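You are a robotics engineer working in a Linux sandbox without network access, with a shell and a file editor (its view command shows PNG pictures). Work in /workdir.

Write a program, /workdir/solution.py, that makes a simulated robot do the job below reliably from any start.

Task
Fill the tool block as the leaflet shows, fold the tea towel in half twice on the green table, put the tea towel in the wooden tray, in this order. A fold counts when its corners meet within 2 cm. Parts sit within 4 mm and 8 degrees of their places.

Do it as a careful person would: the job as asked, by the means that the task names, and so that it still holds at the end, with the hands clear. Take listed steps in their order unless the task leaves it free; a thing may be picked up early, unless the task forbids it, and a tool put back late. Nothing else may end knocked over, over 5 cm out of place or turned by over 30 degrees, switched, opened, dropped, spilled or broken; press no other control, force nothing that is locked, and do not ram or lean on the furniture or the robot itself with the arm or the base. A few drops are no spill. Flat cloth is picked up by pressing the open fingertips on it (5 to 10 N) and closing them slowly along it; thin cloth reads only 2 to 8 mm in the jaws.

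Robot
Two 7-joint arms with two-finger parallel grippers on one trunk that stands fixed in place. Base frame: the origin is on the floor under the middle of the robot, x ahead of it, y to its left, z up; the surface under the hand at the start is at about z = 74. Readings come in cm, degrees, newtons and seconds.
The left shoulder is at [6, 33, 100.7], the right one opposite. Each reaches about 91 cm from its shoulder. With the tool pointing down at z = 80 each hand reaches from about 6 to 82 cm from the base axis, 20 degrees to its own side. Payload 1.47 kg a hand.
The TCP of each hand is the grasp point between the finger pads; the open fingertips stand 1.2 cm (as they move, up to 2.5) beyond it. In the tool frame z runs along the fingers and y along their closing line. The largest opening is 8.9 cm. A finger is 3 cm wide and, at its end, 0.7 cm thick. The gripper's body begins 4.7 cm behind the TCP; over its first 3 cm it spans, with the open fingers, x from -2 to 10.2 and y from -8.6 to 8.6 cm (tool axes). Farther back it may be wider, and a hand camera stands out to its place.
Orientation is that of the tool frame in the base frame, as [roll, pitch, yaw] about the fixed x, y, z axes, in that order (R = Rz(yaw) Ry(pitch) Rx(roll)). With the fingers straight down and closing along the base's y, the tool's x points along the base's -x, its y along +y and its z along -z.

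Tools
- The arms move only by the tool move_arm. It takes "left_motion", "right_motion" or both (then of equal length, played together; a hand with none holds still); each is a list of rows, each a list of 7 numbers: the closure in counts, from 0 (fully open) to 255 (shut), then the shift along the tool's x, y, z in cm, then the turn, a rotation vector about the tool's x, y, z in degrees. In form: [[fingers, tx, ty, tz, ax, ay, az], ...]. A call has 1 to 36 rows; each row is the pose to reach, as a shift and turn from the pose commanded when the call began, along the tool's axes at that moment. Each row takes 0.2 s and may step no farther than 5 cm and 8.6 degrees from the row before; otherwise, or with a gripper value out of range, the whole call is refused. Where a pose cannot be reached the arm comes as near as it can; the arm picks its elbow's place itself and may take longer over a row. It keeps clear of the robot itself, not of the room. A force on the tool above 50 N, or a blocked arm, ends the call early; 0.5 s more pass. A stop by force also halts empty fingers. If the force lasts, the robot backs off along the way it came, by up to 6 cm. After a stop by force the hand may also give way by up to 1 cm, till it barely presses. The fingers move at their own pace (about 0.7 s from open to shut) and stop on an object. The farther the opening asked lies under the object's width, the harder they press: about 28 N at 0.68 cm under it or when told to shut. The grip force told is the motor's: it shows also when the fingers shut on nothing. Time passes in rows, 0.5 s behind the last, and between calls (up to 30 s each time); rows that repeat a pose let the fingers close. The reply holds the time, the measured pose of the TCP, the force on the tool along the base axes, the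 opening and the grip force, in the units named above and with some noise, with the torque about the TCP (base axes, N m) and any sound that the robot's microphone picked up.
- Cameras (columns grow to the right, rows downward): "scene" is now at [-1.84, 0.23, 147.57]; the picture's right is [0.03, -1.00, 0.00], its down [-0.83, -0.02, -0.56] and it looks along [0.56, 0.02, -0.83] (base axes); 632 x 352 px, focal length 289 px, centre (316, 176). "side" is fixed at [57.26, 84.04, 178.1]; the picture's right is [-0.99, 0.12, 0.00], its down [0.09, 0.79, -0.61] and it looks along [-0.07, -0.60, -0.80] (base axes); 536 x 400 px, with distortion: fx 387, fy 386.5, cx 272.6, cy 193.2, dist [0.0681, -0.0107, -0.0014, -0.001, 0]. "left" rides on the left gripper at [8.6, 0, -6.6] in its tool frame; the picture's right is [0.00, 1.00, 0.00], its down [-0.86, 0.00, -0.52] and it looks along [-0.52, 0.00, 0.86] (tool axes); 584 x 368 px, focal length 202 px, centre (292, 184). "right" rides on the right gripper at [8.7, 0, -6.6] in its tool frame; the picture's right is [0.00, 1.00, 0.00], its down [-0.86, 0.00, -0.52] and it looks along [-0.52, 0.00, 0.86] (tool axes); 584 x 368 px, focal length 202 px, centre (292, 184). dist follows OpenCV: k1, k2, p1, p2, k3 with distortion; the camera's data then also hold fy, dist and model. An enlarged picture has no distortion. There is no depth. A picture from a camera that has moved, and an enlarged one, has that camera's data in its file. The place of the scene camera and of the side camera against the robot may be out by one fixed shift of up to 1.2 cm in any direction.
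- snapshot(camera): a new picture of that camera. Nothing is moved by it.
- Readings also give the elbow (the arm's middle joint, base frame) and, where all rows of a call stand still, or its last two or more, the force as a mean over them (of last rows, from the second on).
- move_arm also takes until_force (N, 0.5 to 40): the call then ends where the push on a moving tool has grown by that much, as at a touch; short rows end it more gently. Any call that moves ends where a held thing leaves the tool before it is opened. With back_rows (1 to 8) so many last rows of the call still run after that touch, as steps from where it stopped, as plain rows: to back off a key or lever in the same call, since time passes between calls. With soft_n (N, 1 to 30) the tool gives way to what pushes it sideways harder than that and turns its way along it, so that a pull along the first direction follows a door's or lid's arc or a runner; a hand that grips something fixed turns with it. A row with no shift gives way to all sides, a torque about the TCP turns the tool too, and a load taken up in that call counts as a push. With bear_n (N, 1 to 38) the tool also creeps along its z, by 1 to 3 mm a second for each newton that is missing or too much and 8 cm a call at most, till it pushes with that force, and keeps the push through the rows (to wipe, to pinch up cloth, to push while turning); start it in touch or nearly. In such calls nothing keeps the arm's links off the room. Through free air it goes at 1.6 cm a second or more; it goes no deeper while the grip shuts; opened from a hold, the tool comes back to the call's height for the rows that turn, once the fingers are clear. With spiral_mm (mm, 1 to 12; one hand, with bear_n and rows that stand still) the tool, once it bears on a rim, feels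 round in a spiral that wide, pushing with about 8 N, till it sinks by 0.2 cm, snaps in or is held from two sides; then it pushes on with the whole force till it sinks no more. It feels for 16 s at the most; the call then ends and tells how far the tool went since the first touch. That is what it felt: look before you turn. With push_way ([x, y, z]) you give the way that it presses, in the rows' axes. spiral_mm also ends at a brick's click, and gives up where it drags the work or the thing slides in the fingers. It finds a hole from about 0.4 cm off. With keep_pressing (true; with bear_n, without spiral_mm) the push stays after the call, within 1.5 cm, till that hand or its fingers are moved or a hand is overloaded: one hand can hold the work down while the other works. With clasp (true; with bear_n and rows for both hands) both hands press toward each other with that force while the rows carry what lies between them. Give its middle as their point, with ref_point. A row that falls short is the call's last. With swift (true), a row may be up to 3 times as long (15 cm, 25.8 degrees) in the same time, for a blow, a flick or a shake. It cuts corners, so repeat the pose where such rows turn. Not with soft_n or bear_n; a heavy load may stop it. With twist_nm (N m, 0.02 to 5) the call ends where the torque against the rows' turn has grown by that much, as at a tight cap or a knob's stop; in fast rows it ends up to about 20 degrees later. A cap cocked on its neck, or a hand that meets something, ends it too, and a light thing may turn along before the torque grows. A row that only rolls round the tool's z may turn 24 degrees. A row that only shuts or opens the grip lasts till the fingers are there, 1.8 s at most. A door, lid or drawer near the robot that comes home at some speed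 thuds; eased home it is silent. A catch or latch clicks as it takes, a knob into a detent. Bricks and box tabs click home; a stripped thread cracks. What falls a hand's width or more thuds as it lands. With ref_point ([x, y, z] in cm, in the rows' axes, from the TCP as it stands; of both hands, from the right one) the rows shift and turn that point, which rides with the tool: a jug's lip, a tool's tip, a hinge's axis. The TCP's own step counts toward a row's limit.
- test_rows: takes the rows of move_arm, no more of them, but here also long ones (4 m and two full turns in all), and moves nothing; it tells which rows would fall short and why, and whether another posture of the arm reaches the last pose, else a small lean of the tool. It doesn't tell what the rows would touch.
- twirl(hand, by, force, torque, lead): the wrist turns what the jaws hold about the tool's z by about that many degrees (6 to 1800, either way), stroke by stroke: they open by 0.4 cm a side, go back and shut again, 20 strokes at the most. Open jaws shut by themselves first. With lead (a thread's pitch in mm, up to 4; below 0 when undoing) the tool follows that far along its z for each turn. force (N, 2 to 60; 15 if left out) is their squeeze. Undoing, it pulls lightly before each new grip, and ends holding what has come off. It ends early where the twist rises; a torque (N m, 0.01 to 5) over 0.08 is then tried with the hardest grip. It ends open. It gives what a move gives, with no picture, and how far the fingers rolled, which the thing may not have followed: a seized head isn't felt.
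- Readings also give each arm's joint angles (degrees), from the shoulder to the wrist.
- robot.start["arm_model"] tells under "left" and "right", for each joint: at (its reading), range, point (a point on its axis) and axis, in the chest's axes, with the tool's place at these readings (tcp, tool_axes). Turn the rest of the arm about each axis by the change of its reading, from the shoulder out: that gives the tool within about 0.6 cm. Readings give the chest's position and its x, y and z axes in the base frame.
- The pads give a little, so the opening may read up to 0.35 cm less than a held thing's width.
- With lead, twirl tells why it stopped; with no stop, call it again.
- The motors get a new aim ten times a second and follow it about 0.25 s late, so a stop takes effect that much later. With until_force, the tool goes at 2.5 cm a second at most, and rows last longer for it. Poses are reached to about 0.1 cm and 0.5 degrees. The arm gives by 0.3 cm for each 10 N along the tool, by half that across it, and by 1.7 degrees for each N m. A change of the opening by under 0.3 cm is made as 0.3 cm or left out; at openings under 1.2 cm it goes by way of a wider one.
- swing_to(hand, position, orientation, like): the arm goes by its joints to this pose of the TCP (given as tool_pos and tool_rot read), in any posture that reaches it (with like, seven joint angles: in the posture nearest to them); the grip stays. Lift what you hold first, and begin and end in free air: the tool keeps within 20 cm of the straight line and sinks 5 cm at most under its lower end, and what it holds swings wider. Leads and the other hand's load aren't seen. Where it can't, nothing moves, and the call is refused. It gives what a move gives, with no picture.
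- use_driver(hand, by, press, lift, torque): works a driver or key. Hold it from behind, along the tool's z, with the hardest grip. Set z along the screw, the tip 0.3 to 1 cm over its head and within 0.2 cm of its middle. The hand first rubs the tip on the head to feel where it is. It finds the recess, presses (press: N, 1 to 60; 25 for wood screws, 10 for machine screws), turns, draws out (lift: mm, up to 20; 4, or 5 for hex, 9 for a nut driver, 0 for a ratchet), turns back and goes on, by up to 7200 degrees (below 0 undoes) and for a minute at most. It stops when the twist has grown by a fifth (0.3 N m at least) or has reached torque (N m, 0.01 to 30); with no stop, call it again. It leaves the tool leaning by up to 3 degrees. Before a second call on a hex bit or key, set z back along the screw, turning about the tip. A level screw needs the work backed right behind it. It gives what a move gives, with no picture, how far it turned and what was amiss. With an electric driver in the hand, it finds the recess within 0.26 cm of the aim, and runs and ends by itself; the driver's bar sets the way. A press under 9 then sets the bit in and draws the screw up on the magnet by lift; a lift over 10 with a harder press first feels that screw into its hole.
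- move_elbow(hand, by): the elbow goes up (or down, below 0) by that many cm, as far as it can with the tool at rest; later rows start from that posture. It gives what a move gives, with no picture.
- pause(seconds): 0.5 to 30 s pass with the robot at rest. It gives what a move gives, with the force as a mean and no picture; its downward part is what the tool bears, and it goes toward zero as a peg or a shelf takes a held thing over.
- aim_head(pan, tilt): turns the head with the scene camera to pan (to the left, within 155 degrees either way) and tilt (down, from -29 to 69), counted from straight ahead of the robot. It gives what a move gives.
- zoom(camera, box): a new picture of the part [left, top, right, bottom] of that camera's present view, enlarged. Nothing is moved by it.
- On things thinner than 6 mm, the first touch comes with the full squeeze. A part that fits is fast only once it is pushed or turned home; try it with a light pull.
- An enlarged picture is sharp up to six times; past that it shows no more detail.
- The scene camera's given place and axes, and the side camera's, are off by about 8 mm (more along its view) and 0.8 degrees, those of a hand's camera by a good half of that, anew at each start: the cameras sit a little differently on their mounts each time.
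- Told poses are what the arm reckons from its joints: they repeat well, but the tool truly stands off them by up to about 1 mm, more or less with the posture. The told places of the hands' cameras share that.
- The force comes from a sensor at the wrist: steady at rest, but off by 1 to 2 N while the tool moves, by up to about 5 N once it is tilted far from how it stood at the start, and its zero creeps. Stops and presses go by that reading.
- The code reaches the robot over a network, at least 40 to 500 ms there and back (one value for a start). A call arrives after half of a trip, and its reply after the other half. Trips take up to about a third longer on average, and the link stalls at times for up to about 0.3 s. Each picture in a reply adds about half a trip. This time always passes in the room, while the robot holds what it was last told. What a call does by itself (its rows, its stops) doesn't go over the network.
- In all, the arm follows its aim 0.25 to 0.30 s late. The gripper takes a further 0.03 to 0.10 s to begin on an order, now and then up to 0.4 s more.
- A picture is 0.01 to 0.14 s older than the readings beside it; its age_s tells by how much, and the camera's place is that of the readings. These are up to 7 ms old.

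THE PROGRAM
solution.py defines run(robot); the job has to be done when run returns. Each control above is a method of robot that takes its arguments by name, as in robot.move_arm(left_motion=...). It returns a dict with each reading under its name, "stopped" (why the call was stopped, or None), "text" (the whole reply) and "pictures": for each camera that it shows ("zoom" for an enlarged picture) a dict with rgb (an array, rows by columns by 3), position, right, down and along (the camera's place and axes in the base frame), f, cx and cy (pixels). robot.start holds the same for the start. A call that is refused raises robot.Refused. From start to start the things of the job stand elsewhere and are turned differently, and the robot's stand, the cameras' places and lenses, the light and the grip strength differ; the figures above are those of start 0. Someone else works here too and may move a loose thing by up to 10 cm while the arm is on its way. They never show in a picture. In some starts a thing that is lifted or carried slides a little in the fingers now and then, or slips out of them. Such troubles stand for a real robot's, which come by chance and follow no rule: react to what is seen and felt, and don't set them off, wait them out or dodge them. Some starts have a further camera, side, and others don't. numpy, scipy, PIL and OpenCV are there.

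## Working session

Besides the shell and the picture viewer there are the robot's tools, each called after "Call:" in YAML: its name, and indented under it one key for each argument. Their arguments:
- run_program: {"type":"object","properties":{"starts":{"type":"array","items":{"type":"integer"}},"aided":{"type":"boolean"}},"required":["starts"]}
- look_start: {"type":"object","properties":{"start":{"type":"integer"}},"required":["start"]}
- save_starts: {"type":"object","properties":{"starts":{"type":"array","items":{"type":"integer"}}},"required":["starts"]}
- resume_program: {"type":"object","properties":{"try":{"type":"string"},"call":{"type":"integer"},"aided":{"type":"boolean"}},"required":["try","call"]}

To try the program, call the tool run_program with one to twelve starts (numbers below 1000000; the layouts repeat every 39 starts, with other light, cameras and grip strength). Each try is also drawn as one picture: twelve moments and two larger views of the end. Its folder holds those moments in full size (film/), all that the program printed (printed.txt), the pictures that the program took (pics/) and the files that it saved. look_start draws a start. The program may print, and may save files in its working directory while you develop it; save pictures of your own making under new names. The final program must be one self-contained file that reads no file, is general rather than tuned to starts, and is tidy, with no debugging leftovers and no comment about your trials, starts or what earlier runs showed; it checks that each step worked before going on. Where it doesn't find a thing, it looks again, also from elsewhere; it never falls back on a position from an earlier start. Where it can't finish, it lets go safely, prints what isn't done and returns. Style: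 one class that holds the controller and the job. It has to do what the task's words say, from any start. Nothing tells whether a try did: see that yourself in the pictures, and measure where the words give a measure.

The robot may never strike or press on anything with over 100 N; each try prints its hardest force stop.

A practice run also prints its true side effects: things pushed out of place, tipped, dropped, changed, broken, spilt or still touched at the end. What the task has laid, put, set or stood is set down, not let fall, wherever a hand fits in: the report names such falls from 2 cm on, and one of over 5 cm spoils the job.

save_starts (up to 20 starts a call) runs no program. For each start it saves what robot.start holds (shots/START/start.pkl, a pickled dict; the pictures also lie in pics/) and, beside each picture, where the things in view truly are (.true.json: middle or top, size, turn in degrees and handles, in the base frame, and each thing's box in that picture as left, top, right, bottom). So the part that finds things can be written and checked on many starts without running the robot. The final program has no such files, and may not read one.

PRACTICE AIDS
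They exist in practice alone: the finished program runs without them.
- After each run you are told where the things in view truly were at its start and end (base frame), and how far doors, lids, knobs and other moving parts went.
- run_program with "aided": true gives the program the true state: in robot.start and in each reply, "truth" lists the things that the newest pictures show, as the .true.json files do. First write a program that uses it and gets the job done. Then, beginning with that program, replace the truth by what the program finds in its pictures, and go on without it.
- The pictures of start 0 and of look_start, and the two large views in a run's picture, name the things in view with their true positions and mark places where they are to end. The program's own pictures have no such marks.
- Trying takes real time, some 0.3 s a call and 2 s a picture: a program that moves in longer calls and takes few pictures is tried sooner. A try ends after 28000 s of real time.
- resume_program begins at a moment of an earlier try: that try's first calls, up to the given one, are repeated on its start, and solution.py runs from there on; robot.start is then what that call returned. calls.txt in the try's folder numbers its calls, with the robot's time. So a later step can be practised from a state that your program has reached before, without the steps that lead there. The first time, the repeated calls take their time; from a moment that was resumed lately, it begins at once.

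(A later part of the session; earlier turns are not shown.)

```bash
cd /workdir && cat src/b_geo.py
```

```text
# ------------------------------------------------------------------------------------- geometry

def unit(v):
    v = np.asarray(v, float)
    return v / (np.linalg.norm(v, axis=-1, keepdims=True) + 1e-12)


def norm(v):
    return float(np.linalg.norm(v))


def turn(axis, degrees):
    return Rotation.from_rotvec(unit(axis) * np.radians(degrees)).as_matrix()


def turn_between(a, b):
    """The rotation vector (radians, base axes) that takes orientation a to b."""
    return cv2.Rodrigues(b @ a.T)[0].ravel()


def heading(v):
    return float(np.degrees(np.arctan2(v[1], v[0])))


def wrap(angle, period=360):
    return (angle + period / 2) % period - period / 2


def hand_axes(yaw, lean=0.0):
    """Fingers down; at yaw 0 the camera is on the robot's side, and the wrist leans its way."""
    return turn(Z, yaw) @ turn(Y, -lean) @ DOWN


def shifted(pose, shift):
    return pose[0] + shift, pose[1]


def between(a, b, step, degrees, count=None):
    """Poses on the straight way from a (left out) to b."""
    spin = turn_between(a[1], b[1])
    count = count or int(max(norm(b[0] - a[0]) / step, np.degrees(norm(spin)) / degrees)) + 1
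    return [(a[0] + (b[0] - a[0]) * t, cv2.Rodrigues(spin * t)[0] @ a[1])
            for t in np.arange(1, count + 1) / count]


def place(pose, own):
    """Points of a thing that stands on the table, from its own frame to the base frame."""
    return np.asarray(own, float) @ turn(Z, pose[2]).T + [pose[0], pose[1], TABLE]


def within_footprint(pose, size, points, margin=0.0):
    own = (np.asarray(points)[..., :2] - pose[:2]) @ turn(Z, pose[2])[:2, :2]
    return (abs(own) < size[:2] / 2 + margin).all(axis=-1)


def box_corners(size):
    return np.array(list(product((-0.5, 0.5), (-0.5, 0.5), (0, 1)))) * size


def solid(centre, axes, half, margin=0.0, round_=False):
    """An obstacle: a box, or a cylinder about its third axis."""
    return Record(centre=np.asarray(centre, float), axes=axes, half=np.asarray(half, float),
                  margin=margin, round=round_, extent=norm(half) + margin)


def distance_to(body, points):
    own = abs((points - body.centre) @ body.axes)
    if body.round:
        out = np.stack([np.hypot(own[..., 0], own[..., 1]), own[..., 2]], axis=-1) - body.half[1:]
    else:
        out = own - body.half
    return np.linalg.norm(np.maximum(out, 0), axis=-1) + np.minimum(out.max(axis=-1), 0) - body.margin


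def frame_along(axis):
    """Axes whose third is the given one and whose first is level."""
    flat = unit(np.cross(axis, Z)) if abs(axis[2]) < 0.99 else unit(np.cross(Y, axis))
    return np.stack([flat, np.cross(axis, flat), axis], axis=1)


def part_solids(colour, foot, frame, margin=0.0):
    kind, axis = KIND[colour], frame[:, 2]
    if kind is VIAL:
        spans = [(0, kind.length - kind.cap, kind.radius, None), (0, kind.length, kind.cap_radius, None)]
    else:
        head = (1.2, 0.35) if colour in FLAT_HEADS else (0.7, None)
        spans = [(0, kind.handle, kind.radius, None), (kind.handle, 12, 0.4, None), (11.6, kind.length, *head)]
    return [solid(foot + axis * (a + b) / 2, frame, (r, thick or r, (b - a) / 2), margin, thick is None)
            for a, b, r, thick in spans]


def fingertip(width):
    """How far the fingertips stand beyond the TCP at this opening."""
    return np.sqrt(5.5 ** 2 - (np.clip(width, 0, FULL_OPENING) / 2 - 0.85) ** 2) - 3.02


@lru_cache(maxsize=None)
def hand_pieces(width):
    """Points on the hand's convex pieces, in its own frame; the last three are its camera."""
    t, w = fingertip(width), width / 2
    wide, bend = 5.5 + 0.35 * width, t - 7 - 0.11 * width
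    finger = [((-1.55, 1.55, w, w + 0.7, t), (-1.6, 1.6, w, w + 0.7, t - 4.3)),
              ((-1.0, 1.0, w + 0.7, w + 1.3, t - 0.9), (-1.0, 1.0, w + 0.7, w + 1.3, t - 4.3)),
              ((-1.5, 1.5, w + 0.5, w + 1.7, t - 3.7), (-1.5, 1.5, w + 0.5, w + 2.0, t - 5.1)),
              ((-1.5, 1.5, w + 0.5, w + 2.0, t - 5.1), (-1.5, 1.5, 1.3, 2.7, -7.6)),
              ((-0.7, 0.7, w + 0.8, w + 2.0, t - 4.1), (-0.7, 0.7, wide - 1.8, wide, bend)),
              ((-0.7, 0.7, wide - 1.8, wide, bend), (-0.7, 0.7, 3.0, 5.2, -9.0))]
    shapes = [[(x0, x1, side * y0, side * y1, z) for x0, x1, y0, y1, z in piece]
              for side in (-1, 1) for piece in finger]
    shapes += [((-2.4, 2.4, -5.2, 5.2, -4.7), (-3.7, 3.7, -5.0, 5.0, -15.0)),
               ((-3.8, 3.8, -5.3, 5.3, -15.0), (-3.8, 3.8, -5.3, 5.3, -18.0)),
               ((9.0, 10.2, -1.5, 1.5, -6.1), (7.2, 11.2, -1.5, 1.5, -8.0)),
               ((7.2, 11.2, -1.5, 1.5, -8.0), (8.2, 9.4, -1.5, 1.5, -10.1)),
               ((7.6, 9.2, -0.6, 0.6, -8.6), (2.8, 4.4, -0.6, 0.6, -12.3))]
    pieces = []
    for ends in shapes:
        corners = np.array([[[(x, y, e[4]) for x in e[:2]] for y in e[2:4]] for e in ends])
        counts = [int(np.linalg.norm(np.diff(corners, axis=k), axis=-1).max() / 0.9) + 2 for k in range(3)]
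        points = ndimage.zoom(corners, [n / 2 for n in counts] + [1], order=1, mode="nearest")
        shell = np.ones(counts, bool)
        shell[1:-1, 1:-1, 1:-1] = False
        pieces.append(points[shell])
    return pieces


def finger_outline(width):
    """The edges of the fingertips that a hand's camera sees against the background."""
    t, rows = fingertip(width), []
    lines = (((1.0, 0, t), (-1.0, 0, t), (0, -1, 0), 10),
             ((-1.49, 0, t - 0.6), (-1.49, 0, t - 2.8), (0, -1, 0), 10),
             ((1.54, 0.7, t - 1.1), (1.54, 0.7, t - 0.5), (0, 1, 0), 6),
             ((1.54, 0.58, t - 0.1), (1.54, 0.38, t - 0.1), (1, 0, 1), 5))
    for side, (a, b, out, count) in product((-1, 1), lines):
        for point in np.linspace(a, b, count) + Y * width / 2:
            rows.append(np.array([point, unit(np.subtract(b, a)), out]) * (1, side, 1))
    return np.moveaxis(rows, 1, 0)


def arc_outline(centre, frame, radius, angles, bulge=0.0):
    """Points, tangents and outward ways of an arc about the frame's third axis."""
    a = np.radians(angles)[:, None]
    out = np.cos(a) * frame[:, 0] + np.sin(a) * frame[:, 1]
    return np.array([centre + radius * out, np.cross(frame[:, 2], out), out + bulge * frame[:, 2]])


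def cylinder_outline(eye, foot, axis, radius, length, sides, ends=(0.0, 0.0), span=70):
    """A cylinder's outline from eye: its sides at the given heights, then both its ends."""
    height = (eye - foot) @ axis
    toward = eye - foot - height * axis
    frame = np.stack([unit(toward), np.cross(axis, unit(toward)), axis], axis=1)
    graze = np.degrees(np.arccos(min(1.0, radius / max(norm(toward), 1e-6))))
    rim = arc_outline(foot, frame, radius, np.array([-graze, graze]))
    pieces = [np.array([rim[0] + s * axis, [axis, axis], rim[2]]) for s in sides]
    for level, way, chamfer in ((0.0, -1, ends[0]), (length, 1, ends[1])):
        middle = 180 if (height - level) * way > 0 else 0
        angles = middle + np.linspace(-span, span, 15)
        pieces.append(arc_outline(foot + level * axis, frame, radius - chamfer, angles, way))
    return np.concatenate(pieces, axis=1)


# ------------------------------------------------------------------------------------- pictures

def develop(raw, eye, mount, balance=None):
    """A picture taken from eye, with its camera corrected by mount, and its hue, saturation and brightness."""
    axes = np.array([raw["right"], raw["down"], raw["along"]], float)
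    pic = Record(origin=eye + mount[:3] @ axes, f=raw["f"], maps={}, views={},
                 axes=Rotation.from_rotvec(mount[3:], degrees=True).as_matrix() @ axes,
                 centre=np.array([raw["cx"], raw["cy"]]) - 0.5)
    pic.rgb = cv2.GaussianBlur(raw["rgb"].astype(np.float32), (0, 0), 0.6) + 2
    pic.free = np.ones(pic.rgb.shape[:2], np.float32)
    r, g, b = np.moveaxis(pic.rgb, 2, 0)
    green = (g > 1.08 * r) & (g > 1.12 * b) & (r > 0.7 * b) & (g > 35)
    if green.mean() > 0.05 or (balance is None and green.any()):
        balance = np.median(pic.rgb[green], axis=0)
    pic.balance = np.array([90.0, 105.0, 80.0]) if balance is None else balance
    pic.log = np.log(pic.rgb / pic.balance).astype(np.float32)
    chroma = pic.log[..., [0, 2]] - pic.log[..., 1:2] - NEUTRAL
    pic.hue = np.degrees(np.arctan2(chroma[..., 1], chroma[..., 0]))
    pic.saturation = np.linalg.norm(chroma, axis=2)
    level = pic.log.mean(axis=2)
    lit = (green & (level > -0.7)).astype(np.float32)
    total, weight = (cv2.GaussianBlur(m[::8, ::8], (0, 0), min(pic.f / 70, 12)) for m in (level * lit, lit))
    pic.brightness = level - cv2.resize(total / (weight + 0.01), level.shape[::-1])
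    return pic


def project(pic, points):
    d = (np.asarray(points, float) - pic.origin) @ pic.axes.T
    return pic.centre + pic.f * d[..., :2] / np.maximum(d[..., 2:], 0.01)


def sample(image, pixels):
    """Bilinear samples of an image at an array of pixel places; 0 outside it."""
    flat = np.clip(pixels.reshape(-1, 2), -9999, 9999).astype(np.float32)
    count = len(flat)
    flat = np.vstack([flat, np.zeros((1024 - count % 1024, 2), np.float32)]).reshape(-1, 1024, 2)
    out = cv2.remap(image, flat, None, cv2.INTER_LINEAR).reshape((-1,) + image.shape[2:])
    return out[:count].reshape(pixels.shape[:-1] + image.shape[2:])


def colour_map(pic, name):
    """How well each pixel matches a colour, from 0 to 1."""
    def within(value, limits, soft):
        return np.clip(0.5 + np.minimum(value - limits[0], limits[1] - value) / soft, 0, 1)

    if name not in pic.maps:
        hue, spread, saturation, brightness = COLOURS[name]
        match = within(pic.saturation, saturation, 0.08) * within(pic.brightness, brightness, 0.2)
        if hue is not None:
            match *= within(wrap(pic.hue - hue), (-spread, spread), 0.6 * spread)
        pic.maps[name] = match.astype(np.float32)
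    return pic.maps[name]


def silhouette(pic, points, grow=0.0):
    """The pixels that a convex body covers, grown by so many cm."""
    mask = np.zeros(pic.free.shape, np.uint8)
    depth = (points - pic.origin) @ pic.axes[2]
    if (depth > 1.5).sum() > 2:
        pixels = np.clip(project(pic, points[depth > 1.5]), -5000, 5000)
        hull = cv2.convexHull(np.round(pixels).astype(np.int32))
        cv2.fillConvexPoly(mask, hull, 1)
        cv2.polylines(mask, [hull], True, 1, int(min(2 * grow * pic.f / depth[depth > 1.5].mean(), 200)) + 1)
    return mask


def covered(pic, clouds, grow):
    """The same picture, with what convex bodies hide in it marked as not free."""
    free = pic.free.copy()
    for points in clouds:
        free *= 1 - silhouette(pic, points, grow)
    return Record(**{**vars(pic), "free": free})


def top_view(pic, image, height):
    """An image of the picture's size, laid out on GRID as if it all were at one height."""
    if height not in pic.views:
        pic.views[height] = project(pic, np.dstack([GRID, np.full(GRID.shape[:2], TABLE + height)]))
    return sample(image, pic.views[height])


def blobs(mask, least_area):
    """The connected areas of a mask on GRID, largest first, each as its points."""
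    count, labels, stats, _ = cv2.connectedComponentsWithStats(mask.astype(np.uint8))
    order = sorted(range(1, count), key=lambda k: -stats[k, 4])
    return [GRID[labels == k] for k in order if stats[k, 4] * CELL ** 2 >= least_area]


def bounding_box(points):
    """The least rectangle round the points: (x, y, heading of its long side), length, width."""
    (x, y), (a, b), angle = cv2.minAreaRect(points.astype(np.float32))
    return np.array([x, y, angle if a >= b else angle - 90]), max(a, b) + CELL, min(a, b) + CELL


def outline_pixels(pic, outline):
    """Where an outline's points lie in the picture, and the outward normals there."""
    points, tangents, outward = outline
    pixels = project(pic, points)
    along = unit(project(pic, points + 0.01 * tangents) - pixels)
    normal = np.stack([-along[..., 1], along[..., 0]], axis=-1)
    sign = np.sign(((project(pic, points + 0.01 * outward) - pixels) * normal).sum(axis=-1))
    return pixels, normal * sign[..., None]


def fit_outline(pic, model, start, spread, reaches, inside, prior=None):
    """Fits the outline model(x) to the picture's edges, looking less far for them each round.

    inside(pixels) tells how much those pixels look like the thing, and x is expected within
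    spread of the prior. Returns x and, for each of the outline's points, whether an edge is there.
    """
    x, spread = np.array(start, float), np.array(spread, float)
    prior = x.copy() if prior is None else prior
    for reach in reaches:
        outline = model(x)
        pixels, normal = outline_pixels(pic, outline)
        scale = pic.f / np.maximum((outline[0] - pic.origin) @ pic.axes[2], 1)
        half = np.maximum(reach * scale, 2.0)
        steps = np.linspace(-1, 1, int(np.clip(4 * half.max(), 9, 61))) * half[:, None]
        spots = pixels[:, None] + steps[..., None] * normal[:, None]
        side = normal[:, None] * np.clip(pic.f / 500, 0.8, 2.0)
        slope, jump = (np.linalg.norm(sample(image, spots + side) - sample(image, spots - side), axis=2)
                       for image in (pic.rgb, pic.log))
        look = inside(spots - 2.2 * side) * (1 - 0.8 * inside(spots + 2.2 * side))
        free = np.minimum(sample(pic.free, spots + 3 * side), sample(pic.free, spots - 3 * side))
        score = slope * np.sqrt(look) * ((jump > 0.1) & (look > 0.25) & (free > 0.99))
        rows, best = np.arange(len(pixels)), np.clip(score.argmax(axis=1), 1, steps.shape[1] - 2)
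        a, b, c = (slope[rows, best + k] for k in (-1, 0, 1))
        offset = np.clip(0.5 * (a - c) / np.minimum(a - 2 * b + c, -1e-6), -1.5, 1.5)
        edge = pixels + (steps[rows, best] + offset * (steps[:, 1] - steps[:, 0]))[:, None] * normal
        found, noise = score[rows, best] > 0, np.maximum(0.4, 0.12 * half)

        def misses(v):
            return ((project(pic, model(v)[0]) - edge) * normal).sum(axis=1) / noise

        def residuals(step):
            m = misses(x + step * spread)[found]
            return np.r_[np.sign(m) * np.sqrt(np.log1p(m ** 2)), (x - prior) / spread + step]

        x = x + spread * least_squares(residuals, np.zeros(len(x)), max_nfev=12).x
    return x, found & (abs(misses(x)) * noise < np.maximum(2.5 * noise, 0.09 * scale))


def fit_mount(pic, hand_pose, width):
    """How the hand's camera sits off its told place, from the fingers in its picture."""
    own = finger_outline(width)
    outline = own @ hand_pose[1].T
    outline[0] += hand_pose[0]
    dark = np.clip((-0.3 - pic.log.mean(axis=2)) / 0.2, 0, 1) * (pic.saturation < 0.22)

    def model(x):
        spin = pic.axes.T @ Rotation.from_rotvec(x[3:], degrees=True).as_matrix() @ pic.axes
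        return (outline[0] - pic.origin - x[:3] @ pic.axes) @ spin.T + pic.origin, outline[1], outline[2]

    shifts = np.array(list(product(*[np.arange(-r, r, 0.12) for r in (1.1, 1.1, 1.7)])))
    pixels = project(pic, outline[0] - (shifts @ pic.axes)[:, None])
    step = outline_pixels(pic, outline)[1] * pic.f / 80
    score = (sample(dark, pixels - step) - sample(dark, pixels + step)).mean(axis=1)
    x, found = fit_outline(pic, model, np.r_[shifts[score.argmax()], 0, 0, 0], (0.3, 0.3, 0.5, 0.08, 0.08, 0.3),
                           (0.2, 0.1, 0.05), lambda p: sample(dark, p), np.zeros(6))
    return x if score.max() > 0.55 and found.mean() > 0.65 else None
```

```bash
cd /workdir && cat src/c_find.py
```

```text
# ------------------------------------------------------------------------------- finding things

def find_table(pic):
    """The table's near edge (x) and right edge (y); None for one that the picture doesn't show."""
    free = top_view(pic, pic.free, 0.0) > 0.99
    green = ndimage.binary_opening((top_view(pic, colour_map(pic, "green"), 0.0) > 0.5) & free, iterations=2)
    edges = []
    for axis, places in ((1, GRID[:, 0, 0]), (0, GRID[0, :, 1])):
        count, seen = green.sum(axis=axis), free.sum(axis=axis)
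        first = int(np.argmax(count * CELL > 12))
        beyond = np.take(free, max(first - 8, 0), axis=1 - axis) & np.take(green, first + 2, axis=1 - axis, mode="clip")
        edges.append(places[first] - CELL / 2 if first > 8 and beyond.sum() * CELL > 8 else None)
    return edges


def leaflet_points():
    depth, width, height = LEAFLET_SIZE
    return np.array([(x * depth / 2, y * width / 2, (1 - abs(x)) * height) for x in (-1, 0, 1) for y in (-1, 1)])


def find_leaflet(pic, near_edge):
    """The pose of the leaflet, which stands like a roof, by the rim of its front."""
    depth, width, height = LEAFLET_SIZE

    def front(y, up):
        return -depth / 2 * (1 - up / height), y, up

    across, ups = np.linspace(-20, 20, 13), np.linspace(1.5, 11, 6)
    inner = np.array([front(y, 0.5) for y in across] + [front(s * 20.6, z) for s in (-1, 1) for z in ups])
    outer = np.array([(-depth / 2 - 0.7, y, 0) for y in across] + [front(s * 21.6, z) for s in (-1, 1) for z in ups])
    paper = colour_map(pic, "paper")
    middle, best = np.array([near_edge + 54, 22, 0]), 0
    for spans, step, blur in (((22, 34, 30), (1.2, 1.5, 4), 0.8), ((1.6, 2.4, 5), (0.2, 0.3, 0.7), 0.2)):
        soft = cv2.GaussianBlur(paper, (0, 0), blur * pic.f / 50)
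        xs, ys, yaws = (m + np.arange(-r, r + 0.01, s) for m, r, s in zip(middle, spans, step))
        spots, best = np.array(list(product(xs, ys, [0.0])))[:, None], -1
        for yaw in yaws:
            a, b = (project(pic, place((0, 0, yaw), own) + spots) for own in (inner, outer))
            seen = (sample(pic.free, a) > 0.99) & (sample(pic.free, b) > 0.99)
            score = ((sample(soft, a) - sample(soft, b)) * seen).mean(axis=1)
            if score.max() > best:
                best, middle = score.max(), np.r_[spots[score.argmax(), 0, :2], yaw]
    face = project(pic, place(middle, [front(y, z) for y in across for z in (2, 5, 8, 11)]))
    seen = sample(pic.free, face) > 0.99
    if seen.sum() < 15 or sample(colour_map(pic, "green"), face)[seen].mean() > 0.15:
        return None, 0
    return (middle, best) if best > 0.3 else (None, 0)


def search_block(pic, allowed):
    """The rough pose of the block anywhere in the picture, by its rings."""
    wood = top_view(pic, colour_map(pic, "wood") * pic.free, BLOCK_SIZE[2])
    cells = np.argwhere(cv2.blur(wood, (28, 28))[::2, ::2] > 0.22) * 2
    cells = cells[allowed(GRID[tuple(cells.T)])]
    if not len(cells):
        return None
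    responses = {}
    for colour in (*TOOLS, "white"):
        radius = np.hypot(*np.mgrid[-12:13, -12:13]) * CELL - (KIND[colour].ring - 0.25)
        ring, round_it = abs(radius) < 0.3, abs(radius - 0.85) < 0.3
        view = top_view(pic, colour_map(pic, colour) * pic.free, BLOCK_SIZE[2])
        response = cv2.filter2D(view, -1, ring / ring.sum() - round_it / round_it.sum())
        responses[colour] = ndimage.maximum_filter(np.clip(response, 0, 0.5), 3)
    best, pose = 0.9, None
    for yaw in range(0, 360, 3):
        score = 0
        for colour, response in responses.items():
            spots = cells + (turn(Z, yaw) @ HOLES[colour])[:2] / CELL
            score = score + sample(response, spots[:, ::-1])
        if score.max() > best:
            best, pose = score.max(), np.r_[GRID[tuple(cells[score.argmax()])], yaw]
    return pose


def fit_block(pic, pose, reaches=(0.6, 0.3, 0.12, 0.06)):
    """The block's pose and its height error from its rings; None where too few of them fit."""
    angles = np.arange(0, 360, 10)
    own = np.concatenate([arc_outline(HOLES[c], np.eye(3), KIND[c].ring, angles) for c in KIND], axis=1)
    other = 0.5 * (1 - colour_map(pic, "wood")) * (1 - colour_map(pic, "green"))
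    maps = [np.maximum(colour_map(pic, colour), other) for colour in KIND]

    def model(x):
        outline = own @ turn(Z, x[2]).T
        outline[0] += (x[0], x[1], TABLE + x[3])
        return outline

    def inside(pixels):
        return np.concatenate([sample(m, p) for m, p in zip(maps, np.split(pixels, len(maps)))])

    x, found = fit_outline(pic, model, np.r_[pose[:3], 0], (0.5, 0.5, 3, 0.15), reaches, inside)
    shown = sample(pic.free, project(pic, model(x)[0])) > 0.99
    rings = found.reshape(len(KIND), -1).sum(axis=1)
    band = [sample(colour_map(pic, c), project(pic, place(x, arc_outline(
        HOLES[c], np.eye(3), KIND[c].ring - 0.2, angles)[0]))).mean() for c in (*TOOLS, "white")]
    good = (rings >= 12).sum() >= 3 and found.sum() > 0.3 * shown.sum() and sum(b > 0.2 for b in band) >= 2
    return x if good else None


def find_tray(pic, block):
    wood = top_view(pic, colour_map(pic, "wood") * pic.free, TRAY_SIZE[2] / 2) > 0.5
    if block is not None:
        wood &= ~within_footprint(block, BLOCK_SIZE, GRID, 2.0)
    for points in blobs(ndimage.binary_opening(ndimage.binary_closing(wood, iterations=2), iterations=5), 350):
        pose, length, width = bounding_box(points)
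        if -1 < length - TRAY_SIZE[0] < 4 and -1 < width - TRAY_SIZE[1] < 4:
            return pose
    return None


def towel_points(pic, allowed, height=0.1):
    """The cells of GRID that the towel covers, known by its pale ground and red stripes."""
    stripes = top_view(pic, colour_map(pic, "stripe") * pic.free, height)
    cloth = (top_view(pic, colour_map(pic, "paper") * pic.free, height) + stripes > 0.5) & allowed(GRID)
    cloth = ndimage.binary_opening(ndimage.binary_fill_holes(ndimage.binary_closing(cloth)), iterations=7)
    for points in blobs(cloth, 150):
        cells = tuple(np.round((points - GRID[0, 0]) / CELL).astype(int).T)
        if 0.06 < stripes[cells].mean() < 0.7:
            return points
    return None


def find_towel(pic, allowed):
    """The pose of the open towel, and how far what is seen of it falls short of its size."""
    points = towel_points(pic, allowed)
    if points is None:
        return None, 0
    pose, *size = bounding_box(points)
    return pose, 1 + abs(size - TOWEL_SIZE).sum()


def towel_corners(pic, allowed, height):
    """The corners of the towel's outline (near right, far right, far left, near left), if all of it shows."""
    points = towel_points(pic, allowed, height)
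    if points is None:
        return None
    pose = bounding_box(points)[0]
    pose[2] = wrap(pose[2], 90)
    own = (points - pose[:2]) @ turn(Z, pose[2])[:2, :2]
    half, corners = abs(own).max(axis=0), []
    for signs in ((-1, -1), (1, -1), (1, 1), (-1, 1)):
        out = own * signs
        corner = half
        for _ in range(3):
            beside = [abs(out[:, 1 - k] - corner[1 - k] + 2.2) < 0.6 for k in range(2)]
            if not all(map(np.any, beside)):
                return None
            corner = np.array([out[beside[k], k].max() for k in range(2)])
        corners.append(np.r_[corner * signs, 0])
    corners = place(pose, corners)
    return corners if (sample(pic.free, project(pic, outline_of(corners, 0.8))) > 0.99).mean() > 0.93 else None


def outline_of(corners, grow):
    """Points along the sides of a level quadrangle that is grown by so much."""
    grown = corners + grow * sum(unit(corners - np.roll(corners, k, axis=0)) for k in (-1, 1))
    return np.concatenate([np.linspace(a, b, 20, endpoint=False) for a, b in zip(grown, np.roll(grown, -1, axis=0))])


def towel_lies_at(pic, corners, tolerance):
    """Whether the picture shows no bare table within these corners of the towel."""
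    inner = project(pic, outline_of(corners, -tolerance))
    shown = sample(pic.free, inner) > 0.99
    return (sample(colour_map(pic, "green"), inner)[shown] > 0.5).sum() <= 0.12 * shown.sum()


def folds_of(corners):
    """How often a towel with this outline is folded; None if its corners don't meet."""
    sides = np.linalg.norm(corners - np.roll(corners, -1, axis=0), axis=1)
    misses = abs(np.roll(sides, int(sides[0] < sides[1])) - np.tile(FOLDED_SIZES, 2)).max(axis=1)
    return int(misses.argmin()) if misses.min() < 2.2 else None


def find_tool(pic, colour, allowed):
    """A lying tool as (foot, axis), from its handle and the stem that leaves it."""
    match = colour_map(pic, colour)
    mask = ndimage.binary_closing(top_view(pic, match * pic.free, TOOL.radius) > 0.4, iterations=2)
    for points in blobs(ndimage.binary_opening(mask), 6.0)[:6]:
        pose, length, width = bounding_box(points)
        if not (6.8 < length < 11.5 and 0.9 < width < 3.4 and allowed(pose[:2])):
            continue

        def handle(x):
            axis = turn(Z, x[2]) @ X
            return np.array([x[0], x[1], TABLE + TOOL.radius]) - axis * TOOL.handle / 2, axis

        def model(x):
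            return cylinder_outline(pic.origin, *handle(x), TOOL.radius, TOOL.handle, np.linspace(0.5, 8, 16))

        x, found = fit_outline(pic, model, pose, (0.5, 0.5, 5), (0.6, 0.25, 0.1), lambda p: sample(match, p))
        if found[:32].mean() < 0.5 or found[32:].mean() < 0.15:
            continue
        stems = []
        for yaw in (x[2], x[2] + 180):
            foot, axis = handle(np.r_[x[:2], yaw])
            line = foot + np.linspace(9.3, 11.2, 8)[:, None] * axis
            middle, left, right = (sample(pic.log, project(pic, line + k * np.cross(Z, axis))) for k in (0, -0.55, 0.55))
            contrast = np.minimum(np.linalg.norm(middle - left, axis=1), np.linalg.norm(middle - right, axis=1))
            head = project(pic, foot + np.linspace(12, 13.6, 5)[:, None] * axis)
            shown = sample(pic.free, project(pic, line)) > 0.99
            stems.append(np.median(contrast * shown) * (1.2 - sample(colour_map(pic, "green"), head).mean()))
        if max(stems) > 0.06 and max(stems) > 2 * min(stems):
            return handle(np.r_[x[:2], x[2] + 180 * np.argmax(stems)])
    return None


def cap_outline(eye, foot, axis):
    cap = foot + axis * (VIAL.length - VIAL.cap)
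    return cylinder_outline(eye, cap, axis, VIAL.cap_radius, VIAL.cap, (0.3, 0.6, 0.9), span=85)


def find_vials(pic, colours, allowed, ground):
    """The feet of the standing vials of these colours; ground tells which pixels are open table."""
    seen = []
    for colour in VIALS:
        match = colour_map(pic, colour) * pic.free
        view = cv2.blur(top_view(pic, match, VIAL.length), (7, 7))
        spots = GRID[view > 0.45]
        spots = spots[allowed(spots)]
        if not len(spots):
            continue
        feet = np.c_[spots, np.full(len(spots), TABLE)]
        away = unit((feet - pic.origin) * (1, 1, 0))
        frames = np.stack([away, np.cross(Z, away), np.tile(Z, (len(away), 1))], axis=1)

        def mean(image, own):
            return sample(image, project(pic, feet[:, None] + np.array(own, float) @ frames)).mean(axis=1)

        top = [(0, 0, 6), (1, 0, 6), (-1, 0, 6), (0, 1, 6), (0, -1, 6), (-1.35, 0, 5.4)]
        rim = [(2.0, 0, 6), (1.4, 1.4, 6), (1.4, -1.4, 6), (0, 2, 6), (0, -2, 6)]
        body = [(-1.3, y, z) for y in (-0.4, 0.4) for z in (0.8, 2, 3.2)]
        around = [(0, y, z) for y in (-2.2, 2.2) for z in (0.3, 3, 5.5)] + [(-2.4, y, 0) for y in (-1, 0, 1)]
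        score = (mean(match, top) * (1 - 0.7 * mean(match, rim)) * (1 - 0.8 * mean(colour_map(pic, "green"), body))
                 * np.minimum(1, 0.1 + 1.5 * mean(ground, around)) * (1 - 0.7 * mean(match, around)))
        for _ in range(3):
            best = score.argmax()
            if score[best] > 0.35:
                seen.append((score[best], colour, feet[best]))
            score[np.linalg.norm(feet - feet[best], axis=1) < 2.5] = 0
    found, taken = {}, []
    for _, colour, foot in sorted(seen, key=lambda item: -item[0]):
        if colour in found or any(norm(foot - other) < 2.5 for other in taken):
            continue
        like = np.maximum(colour_map(pic, colour), 0.6 * (1 - colour_map(pic, "green")))
        x, edges = fit_outline(pic, lambda x: cap_outline(pic.origin, np.r_[x, TABLE], Z), foot[:2],
                               (0.5, 0.5), (0.5, 0.2, 0.1), lambda p: sample(like, p))
        if edges[-15:].mean() > 0.55 and edges.mean() > 0.45:
            found[colour] = np.r_[x, TABLE]
            taken.append(found[colour])
    return {colour: foot for colour, foot in found.items() if colour in colours}


def shows_bare_table(pic, colour, foot, axis):
    """Whether the picture plainly shows the table where the part should be."""
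    heights = (2, 4, 6) if KIND[colour] is TOOL else (4.9, 5.4, 5.9)
    pixels = project(pic, foot + np.outer(heights, axis))
    return sample(colour_map(pic, "green") * pic.free, pixels).min() > 0.7 and norm(foot - pic.origin) < 55


def part_outline(eye, colour, foot, axis):
    if KIND[colour] is TOOL:
        return cylinder_outline(eye, foot, axis, TOOL.radius, TOOL.handle, np.linspace(0.4, 8, 20))
    filling = cylinder_outline(eye, foot + 0.2 * axis, axis, 1.3, 3.0, np.linspace(0.3, 2.7, 6))[:, :-15]
    return np.concatenate([filling, cap_outline(eye, foot, axis)], axis=1)


def fit_part(pic, colour, foot, axis, axes, spread):
    """The foot and axis of a part near the given ones, and the share of its outline that fits.

    The part may be shifted along the three axes and turned about the second, by about spread.
    """
    pivot = 6.8 if KIND[colour] is TOOL else 4.2
    match = colour_map(pic, colour)
    if KIND[colour] is VIAL:
        match = np.maximum(match, 0.5 * (1 - colour_map(pic, "green")))

    def pose(x):
        turned = turn(axes[:, 1], x[3]) @ axis
        return foot + axes @ x[:3] + pivot * (axis - turned), turned

    x, found = fit_outline(pic, lambda x: part_outline(pic.origin, colour, *pose(x)), np.zeros(4), spread,
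                           (0.5, 0.25, 0.12, 0.06), lambda pixels: sample(match, pixels))
    return (*pose(x), found.mean())
```

```bash
cd /workdir && cat src/d_arm.py; cat dev/dbg.py; cat dev/resume.py
```

```text
# ------------------------------------------------------------------------------ arms and grasps

def arm_chain(start, hand):
    model, chest = start["arm_model"][hand], np.array(start["chest position"])
    axes = unit(model["axis"])
    cross = np.array([np.cross(np.eye(3), axis) for axis in axes])
    return Record(rest=np.radians(model["at"]), limits=np.radians(model["range"]), axes=axes, cross=cross,
                  cross2=cross @ cross, points=model["point"] + chest, tcp=model["tcp"] + chest,
                  tool=np.transpose(model["tool_axes"]), side=1 if hand == "left" else -1)


def forward(arm, joints):
    """For each row of joint angles: the TCP, the hand's axes, and each joint's place and axis."""
    change = (joints - arm.rest)[..., None, None]
    turns = np.eye(3) + np.sin(change) * arm.cross + (1 - np.cos(change)) * arm.cross2
    rotation, shift, points, axes = np.tile(np.eye(3), (len(joints), 1, 1)), 0, [], []
    for k in range(7):
        points.append(rotation @ arm.points[k] + shift)
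        axes.append(rotation @ arm.axes[k])
        rotation = rotation @ turns[:, k]
        shift = points[-1] - rotation @ arm.points[k]
    return rotation @ arm.tcp + shift, rotation @ arm.tool, np.stack(points, 1), np.stack(axes, 1)


def jacobian(tcp, points, axes):
    """How each joint moves the hand: shift (in units of 30 cm) and turn."""
    return np.concatenate([np.cross(axes, tcp[:, None] - points) / 30, axes], axis=2)


def inverse(arm, joints, pose, rounds):
    """Each row of joint angles brought to the pose by the least change, and whether it got there."""
    free = np.ones_like(joints)
    for _ in range(rounds):
        tcp, rotation, points, axes = forward(arm, joints)
        spin = Rotation.from_matrix(pose[1] @ rotation.transpose(0, 2, 1)).as_rotvec()
        error = np.hstack([(pose[0] - tcp) / 30, spin])
        slopes = jacobian(tcp, points, axes) * free[..., None]
        step = slopes @ np.linalg.solve(slopes.transpose(0, 2, 1) @ slopes + 1e-4 * np.eye(6), error[..., None])
        wanted = joints + step[..., 0] * 0.4 / np.maximum(abs(step).max(axis=1), 0.4)
        joints = np.clip(wanted, *arm.limits.T)
        free *= joints == wanted
    return joints, np.linalg.norm(error, axis=1) < 0.01


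def ease(arm, path):
    """How well a joint path keeps off the joints' limits, stretched poses and a low elbow."""
    tcp, _, points, axes = forward(arm, path)
    room = np.degrees(np.minimum(path - arm.limits[:, 0], arm.limits[:, 1] - path).min())
    weakest = np.linalg.svd(jacobian(tcp, points, axes), compute_uv=False).min()
    return min(room, 25) / 2 + 150 * min(weakest, 0.3) + (points[:, 3, 2] - points[:, 0, 2]).min()


def follow(arm, joints, poses):
    """The joint paths along the poses, from those rows of joint angles that can follow them."""
    paths = joints[:, None]
    for pose in dense(poses, 3, 6)[1:]:
        joints, good = inverse(arm, paths[:, -1], pose, 5)
        good &= abs(joints - paths[:, -1]).max(axis=1) < 0.9
        good &= joints[:, 3] > np.minimum(STRETCHED, paths[:, -1, 3] - 0.01)
        paths = np.concatenate([paths, joints[:, None]], axis=1)[good]
        if not len(paths):
            break
    return paths


def postures(arm, poses):
    """Joint paths along the poses, elbow up, from many first postures."""
    way = -arm.side * np.radians(heading(poses[0][0] - arm.points[0]))
    seeds = np.array([(way - swivel, -0.3, swivel, 1.8, wrist, 1.3, roll) for swivel, wrist, roll in
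                      product(np.radians(np.arange(-90, 91, 30)), (-0.8, 0.8), (-2.2, 0, 2.2))])
    joints, good = inverse(arm, seeds, poses[0], 25)
    good &= joints[:, 3] > STRETCHED
    return follow(arm, joints[good], poses) if good.any() else []


def link_points(arm, joints):
    """Points along the arm from the shoulder to the wrist, for each row of joint angles."""
    _, rotation, points, axes = forward(arm, joints)
    forearm = points[:, 4] + axes[:, 4] * ((points[:, 3] - points[:, 4]) * axes[:, 4]).sum(axis=1, keepdims=True)
    wrist = [points[:, 6] - back * rotation[:, :, 2] for back in (9.7, 5.0)]
    corners = [points[:, 1], points[:, 2], points[:, 3], forearm, points[:, 4], *wrist]
    return np.concatenate([np.linspace(a, b, n + 1, axis=1)[:, 1:] for a, b, n in
                           zip(corners, corners[1:], (4, 1, 1, 6, 2, 1))], axis=1)


def dense(poses, step, degrees):
    return [poses[0]] + [pose for a, b in zip(poses, poses[1:]) for pose in between(a, b, step, degrees)]


def clearance(clouds, bodies, enough=3.0):
    """The least distance from the bodies of point clouds, an array of (clouds, points, 3)."""
    middles = clouds.mean(axis=1)
    sizes = np.linalg.norm(clouds - middles[:, None], axis=2).max(axis=1)
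    centres, extents = np.array([body.centre for body in bodies]), [body.extent for body in bodies]
    gaps = (np.linalg.norm(middles[:, None] - centres, axis=2) - sizes[:, None]).min(axis=0) - extents
    for body in compress(bodies, gaps < enough):
        near = distance_to(body, middles) - sizes < enough
        if near.any():
            enough = min(enough, distance_to(body, clouds[near]).min())
    return enough


def hand_clearance(poses, width, bodies, load=None):
    """How clear of the bodies the hand stays on its way through the poses, with a load if given."""
    pieces = hand_pieces(round(width, 1))
    groups = [np.vstack([pieces[k] for k in group]) for group in ((0, 1, 2, 6, 7, 8), (3, 4, 5, 9, 10, 11), (12, 13), (14, 15, 16))]
    if load is not None:
        groups.append(part_points(load.colour, load.foot, load.axis))
    positions, axes = map(np.array, zip(*dense(poses, 1.0, 4)))
    least = 3.0
    for points in groups:
        least = clearance(positions[:, None] + points @ axes.transpose(0, 2, 1), bodies, least)
    return least


def part_points(colour, foot, axis):
    kind = KIND[colour]
    rim = arc_outline(foot, frame_along(axis), kind.radius, np.arange(0, 360, 45))[0]
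    return np.vstack([rim + s * axis for s in np.linspace(0, kind.length, 12)])


def load_of(colour, pose, foot, axis):
    """A part as the hand at this pose holds it: its foot and axis in the hand's frame."""
    return Record(colour=colour, foot=(foot - pose[0]) @ pose[1] * (1, 0, 1), axis=unit(axis @ pose[1] * (1, 0, 1)))


def upright_lean(load):
    return float(np.degrees(np.arctan2(-load.axis[0], -load.axis[2])))


def pose_for(load, foot, yaw, lean):
    """The hand's pose that has the load's foot at this place."""
    axes = hand_axes(yaw, lean)
    return foot - axes @ load.foot, axes


def grasp_pose(colour, foot, axis, yaw, lean):
    """The hand's pose that takes a part: a standing one by its upper half, a lying one from the table up."""
    kind, slant = KIND[colour], abs(np.sin(np.radians(lean)))
    if axis[2] > 0.7:
        tip = foot + axis * (3.4 if kind is VIAL else 5.8) + hand_axes(yaw) @ X * (0.0 if kind is VIAL else 0.3)
    else:
        tip = foot + axis * (3.3 if kind is VIAL else 5.8)
        tip[2] = TABLE + kind.radius - 0.62 * kind.radius / TOOL.radius + 1.6 * slant
    axes = hand_axes(yaw, lean)
    return tip - axes[:, 2] * fingertip(2 * kind.radius), axes


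def grasp_angles(colour, axis, outward):
    """The (yaw, lean) pairs that can take a part, likeliest first; outward is its heading from the shoulder."""
    if axis[2] < 0.7:
        return [(heading(axis), lean) for lean in (-47, -52, -42, -35, 0, -20)] + [(heading(-axis), 0)]
    leans = (0, 15, 30, 40, 48) if KIND[colour] is VIAL else (43,)
    pairs = product((0, -20, 20, -40, 40, -65, 65, -90, 90, -135, 135, 180), leans)
    return [(outward + aside, lean) for aside, lean in sorted(pairs, key=lambda p: abs(p[0]) + 1.5 * p[1])]


def tip_pose(tip, axes, opening=0.0):
    """The hand's pose that has the middle between its fingertips at this place."""
    return tip - axes[:, 2] * fingertip(opening), axes


def pinch_pose(edge, opening, step):
    """The hand's pose at an edge of the cloth, with its inner fingertip so much higher than the outer."""
    gap = max(opening, 1.2)
    tilt = np.clip(np.arcsin(step / (gap + 0.7)), 0, 0.26)
    tip = edge.spot - edge.inward * gap / 2 + Z * (gap / 2 + 0.7) * np.sin(tilt)
    return tip_pose(tip, turn(np.cross(edge.inward, Z), np.degrees(tilt)) @ edge.axes, gap)


def cloth_edge(side, point, inward):
    """An edge for the arm of this side to pinch: the inner fingertip's spot, and the hand's axes."""
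    return Record(spot=point + PINCH.bite * inward, inward=inward, axes=hand_axes(heading(inward) - 90 * side))


def fold_way(start, end, height, drop, axes):
    """The arch on which pinched cloth is laid over from start to end, both on the table."""
    arch = ((0.05, 3), (0.25, 0.75 * height), (0.5, height), (0.72, 0.8 * height), (0.92, drop + 2), (1, drop))
    return [tip_pose(start + (end - start) * share + up * Z, axes) for share, up in arch]


def tray_way(edge, depth, tray):
    """The way on which the folded towel is drawn by its far edge round and into the tray."""
    middle, onward = place(tray, (0, 0, 0)), turn(Z, wrap(tray[2], 180)) @ -Y
    spin = wrap(heading(onward) - heading(-edge.inward))
    guides = np.array([edge.spot, edge.spot - 9 * edge.inward, middle - 26 * onward, middle - 12 * onward])
    way = []
    for t in np.linspace(0, 1, 10):
        point = np.array([(1 - t) ** 3, 3 * t * (1 - t) ** 2, 3 * t ** 2 * (1 - t), t ** 3]) @ guides
        way.append(tip_pose(point + Z * min(2.5 + 9 * t, 6), turn(Z, t * spin) @ edge.axes))
    end = middle + onward * (depth / 2 - PINCH.bite)
    return way + [tip_pose(point, way[-1][1]) for point in (end - 8 * onward + 6 * Z, end - 2 * onward + 4.5 * Z, end + 2.5 * Z)]


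def free_routes(start, goal, width, bodies, load=None):
    """Ways between two poses, low and short ones first.

    They keep the hand well clear of the bodies, except on its way straight up and straight down.
    """
    def room(*poses):
        return hand_clearance(poses, width, bodies, load)

    leaving, arriving = (min(0.3, room(pose) - 0.15) for pose in (start, goal))
    if norm(start[0] - goal[0]) < 2.5 and room(start, goal) > min(leaving, arriving):
        yield [goal]
    lowest, inward = min(start[0][2], goal[0][2]), unit((35 - start[0][0], -start[0][1], 0))
    choices = product((0, 2, 4, 6.5, 9, 12, 16, 20, 25), ((0, 0), (7, 0), (15, 0), (0, 6)))
    for rise, (back, away) in sorted(choices, key=lambda c: c[0] + 0.8 * c[1][0] + 3 * c[1][1]):
        first, last = (shifted(pose, max(lowest + rise - pose[0][2], 0) * Z) for pose in (start, goal))
        first = shifted(first, away * inward)
        middle = shifted(between(first, last, 1, 1, 2)[0], -back * X)
        if room(first, middle, last) > 1.2 and room(start, first) > leaving and room(last, goal) > arriving:
            yield [first, middle, last, goal]


def perch(pose):
    """A place in free air near the robot, from which the arm can change its posture."""
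    return np.clip(pose[0], (36, -36, TABLE + 30), (50, 42, TABLE + 30)), pose[1]
# ---- development wrapper: logs to log.txt, compares with the truth in aided runs
import time, traceback, pickle, builtins
np.set_printoptions(precision=2, suppress=True, linewidth=220)
LOG = open('log.txt', 'w')
def log(*a):
    builtins.print(*a, file=LOG, flush=True)
def print(*a):
    log('!!', *a)
LEN = dict(red=15.2, blue=14.2, yellow=14.2, purple=14.8, pink=15.0)
TNAME = {c: ('little ' + n if c in TOOLS else n) for c, n in NAMES.items()}
class Spy:
    def __init__(s, robot):
        s.r, s.start, s.Refused, s.n, s.T, s.t, s.npic, s.recs = robot, robot.start, robot.Refused, 0, {}, 0, 0, []
        s.take(robot.start)
    def take(s, r):
        for t in r.get('truth') or []:
            k = t['name'] + ('_top' if 'top' in t else '')
            o = s.T.get(k)
            if o and 'centre' in t and 'shirt' not in k and 'towel' not in k and norm(np.subtract(t['centre'], o['centre'])) > 1.5 and k not in s.busy:
                log(f'   [{s.n}] truth moved', k, o['centre'], '->', t['centre'], t.get('yaw'), t.get('tilt'))
            s.T[k] = t
    busy = ()
    def __getattr__(s, name):
        def call(**kw):
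            s.n += 1
            r = getattr(s.r, name)(**kw)
            s.t = r.get('time_s', s.t); s.take(r)
            if r.get('pictures'): s.npic += 1
            if r.get('stopped') and 'as much as was asked' not in r['stopped']: log(f'   [{s.n}] stopped:', r['stopped'][:160])
            i = r['text'].lower().find('sound')
            if i >= 0: log(f'   [{s.n}]', r['text'][i:i + 100].replace('\n', ' '))
            return r
        return call
class Dev(Job):
    def say(s, *a): log(f'[{s.robot.n} p{s.robot.npic} t{s.robot.t:.0f}]', *a)
    def tr(s, colour): return s.robot.T.get(TNAME[colour])
    def err(s, colour, foot, axis):
        t = s.tr(colour)
        if not t: return ''
        return f"err {foot + axis * LEN.get(colour, 6) / 2 - t['centre']} yaw {t['yaw']} tilt {t['tilt']}"
    def picture(s, hand, raw=None):
        raw = raw or s.robot.snapshot(camera=hand)['pictures'][hand]
        s.robot.recs.append(dict(n=s.robot.n, hand=hand, raw={**raw, 'rgb': cv2.imencode('.png', raw['rgb'])[1]}, reading={k: v for k, v in s.reading.items() if k not in ('pictures', 'text', 'truth', 'arm_model')},
                                 truth=dict(s.robot.T), mount=s.mount[hand], load=pickle.dumps(s.load), seen=pickle.dumps(s.seen), seated=set(s.seated)))
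        return super().picture(hand, raw)
    def look_round(s):
        super().look_round()
        s.say('mounts', s.mount['left'], s.mount['right'], 'missing', s.missing())
        for c in KIND:
            if c in s.seen and s.tr(c) and norm((s.where(c)[0] + s.where(c)[1] * LEN.get(c, 6) / 2 - s.tr(c)['centre'])) > 0.6: s.say('survey', c, s.err(c, *s.where(c)))
    def pick(s, plan):
        s.robot.busy = ()
        s.say('pick', plan.colour, plan.hand, 'aside' * plan.aside, f'yaw {plan.yaw:.0f} lean {plan.lean} open {plan.opening:.1f}')
        super().pick(plan)
        s.robot.busy = (TNAME[plan.colour],)
    def note_parts(s, pic, expected=None, **k):
        r = super().note_parts(pic, expected, **k)
        if expected in r: s.say(' hover', s.err(expected, *s.where(expected)))
        return r
    def measure_load(s, pic, hand):
        L = s.load[hand]; f, a = L.foot, upright_lean(L)
        super().measure_load(pic, hand)
        p, R = s.pose(hand)
        s.say(' load', L.foot - f, f'{upright_lean(L) - a:.1f}', s.err(L.colour, p + R @ L.foot, R @ L.axis))
    def note_block(s, pic, hand):
        r = super().note_block(pic, hand); t = s.robot.T.get('tool block')
        if s.load[hand]: s.say(' block', r, s.where('block') - [*t['centre'][:2], t['yaw'], 0] if t else s.where('block'))
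        return r
    def let_go(s, hand, opening):
        L = s.load[hand]; p, R = s.pose(hand)
        if L: s.say(' let go at', p + R @ L.foot - (s.seat(L.colour) if not L.aside else 0))
        super().let_go(hand, opening)
    def is_seated(s, pic, colour):
        r = super().is_seated(pic, colour); t = s.robot.T.get('tool block')
        s.say(' seated', r, s.err(colour, s.seat(colour), Z), f"dyaw {wrap(s.tr(colour)['yaw'] - t['yaw'], 180):.0f}" if t and colour in TOOLS else '')
        return r
    def swing(s, hand, pose, posture):
        super().swing(hand, pose, posture); s.say(' swing', hand, np.degrees(s.joints(hand)[0] - posture).round())
    def tc(s): return np.array(s.robot.T['tea towel']['own_corners']) if 'tea towel' in s.robot.T else None
    def look_at_towel(s):
        c = super().look_at_towel(); t = s.tc(); n = folds_of(c)
        msg = f'towel folds {n} sides {np.linalg.norm(c - np.roll(c, -1, axis=0), axis=1).round(1)}'
        if t is not None:
            if n == 0: msg += f' err {(c - t)[:, :2].ravel().round(1)}'
            elif n == 1: msg += f' err {(c - t)[[0, 3], :2].ravel().round(1)} miss {t[1] - t[0]} {t[2] - t[3]}'
            else: msg += f' miss {t[1] - t[0]} {t[2] - t[0]} {t[3] - t[0]} MAX {max(norm(a - b) for a in t for b in t):.2f}'
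            W = s.robot.T['wooden tray_top']
            if n == 2: msg += f" tray err {wrap(s.where('tray') - [*W['top'][:2], W['yaw'] + 90], 180).round(1)} off {((s.robot.T['tea towel']['centre'] - np.array(W['top'])) @ turn(Z, W['yaw'] + 90))[:2].round(1)}"
        s.say(msg); return c
    def load_share(s, hand, edge, rest):
        r = super().load_share(hand, edge, rest); s.shares = getattr(s, 'shares', []) + [round(float(r), 2)]; return r
    def pinch(s, edges, *a):
        s.shares = []
        try: super().pinch(edges, *a)
        finally: s.say(' pinch', s.shares, [s.width(h) for h in edges])
    def draw(s, ways, step=1.5):
        t = s.tc(); super().draw(ways, step)
        if t is not None and len(ways['right']) == 1: s.say(' drawn', (s.tc() - t)[[0, 3], :2].ravel(), f"{s.pose('right')[0][0] - s.p0:.1f}")
    def fold_lengthwise(s, c): s.p0 = c[1][0] - 4.6; super().fold_lengthwise(c)
def run(robot):
    job = Dev(Spy(robot)); t0 = time.time()
    try:
        MAIN(job)
    except Exception:
        log(traceback.format_exc())
    job.say('END', f'real {time.time() - t0:.0f}', 'cpu', round(time.process_time()))
    pickle.dump(job.robot.recs, open('recs.pkl', 'wb'))
def MAIN(job): job.run()

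MODEL = {'left': {'at': [76.05, -22.1, -65.59, 118.24, -21.04, 72.41, -161.21], 'range': [[-175.0, 175.0], [-116.0, 118.0], [-175.0, 175.0], [-3.0, 181.0], [-175.0, 175.0], [-95.0, 178.0], [-175.0, 175.0]], 'point': [[6.0, 33.0, 0.0], [6.0, 33.0, 0.0], [3.34, 43.7, 27.15], [8.47, 42.9, 27.96], [42.35, 34.33, 24.53], [42.35, 34.33, 24.53], [49.55, 31.88, 14.84]], 'axis': [[0.0, 0.0, -1.0], [0.9705, 0.2411, 0.0], [0.0907, -0.3651, -0.9265], [0.1978, 0.9184, -0.3426], [-0.9028, 0.3068, 0.3015], [0.3217, 0.9468, -0.0002], [-0.0007, 0.0005, 1.0]], 'slides': [False, False, False, False, False, False, False], 'tcp': [49.56, 31.87, -0.14], 'tool_axes': [[-1.0, -0.0004, -0.0007], [-0.0004, 1.0, -0.0005], [0.0007, -0.0005, -1.0]]}, 'right': {'at': [60.46, -21.44, -21.35, 116.56, -7.68, 83.6, -138.74], 'range': [[-175.0, 175.0], [-116.0, 118.0], [-175.0, 175.0], [-3.0, 181.0], [-175.0, 175.0], [-95.0, 178.0], [-175.0, 175.0]], 'point': [[6.0, -33.0, 0.0], [6.0, -33.0, 0.0], [0.72, -42.32, 27.27], [4.63, -39.3, 29.06], [31.51, -17.03, 32.86], [31.51, -17.03, 32.86], [37.22, -12.01, 23.16]], 'axis': [[0.0, 0.0, 1.0], [-0.87, 0.4931, 0.0], [-0.1802, -0.318, 0.9308], [-0.6432, 0.754, 0.133], [0.7462, 0.6563, -0.1118], [-0.6604, 0.7509, 0.0003], [-0.0005, 0.0, -1.0]], 'slides': [False, False, False, False, False, False, False], 'tcp': [37.21, -12.01, 8.18], 'tool_axes': [[-1.0, -0.0012, 0.0005], [-0.0012, 1.0, 0.0], [-0.0005, 0.0, -1.0]]}}
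CHEST = [-0.0, -0.0, 100.7]
_run = run
def run(robot):
    st = robot.start
    st.setdefault('arm_model', MODEL); st.setdefault('chest position', CHEST)
    st['pictures'] = dict(st.get('pictures') or {})
    for h in HANDS:
        if h not in st['pictures']:
            r = robot.snapshot(camera=h); st['pictures'][h] = r['pictures'][h]
            if r.get('truth'): st['truth'] = list(st.get('truth') or []) + r['truth']
    _run(robot)
```

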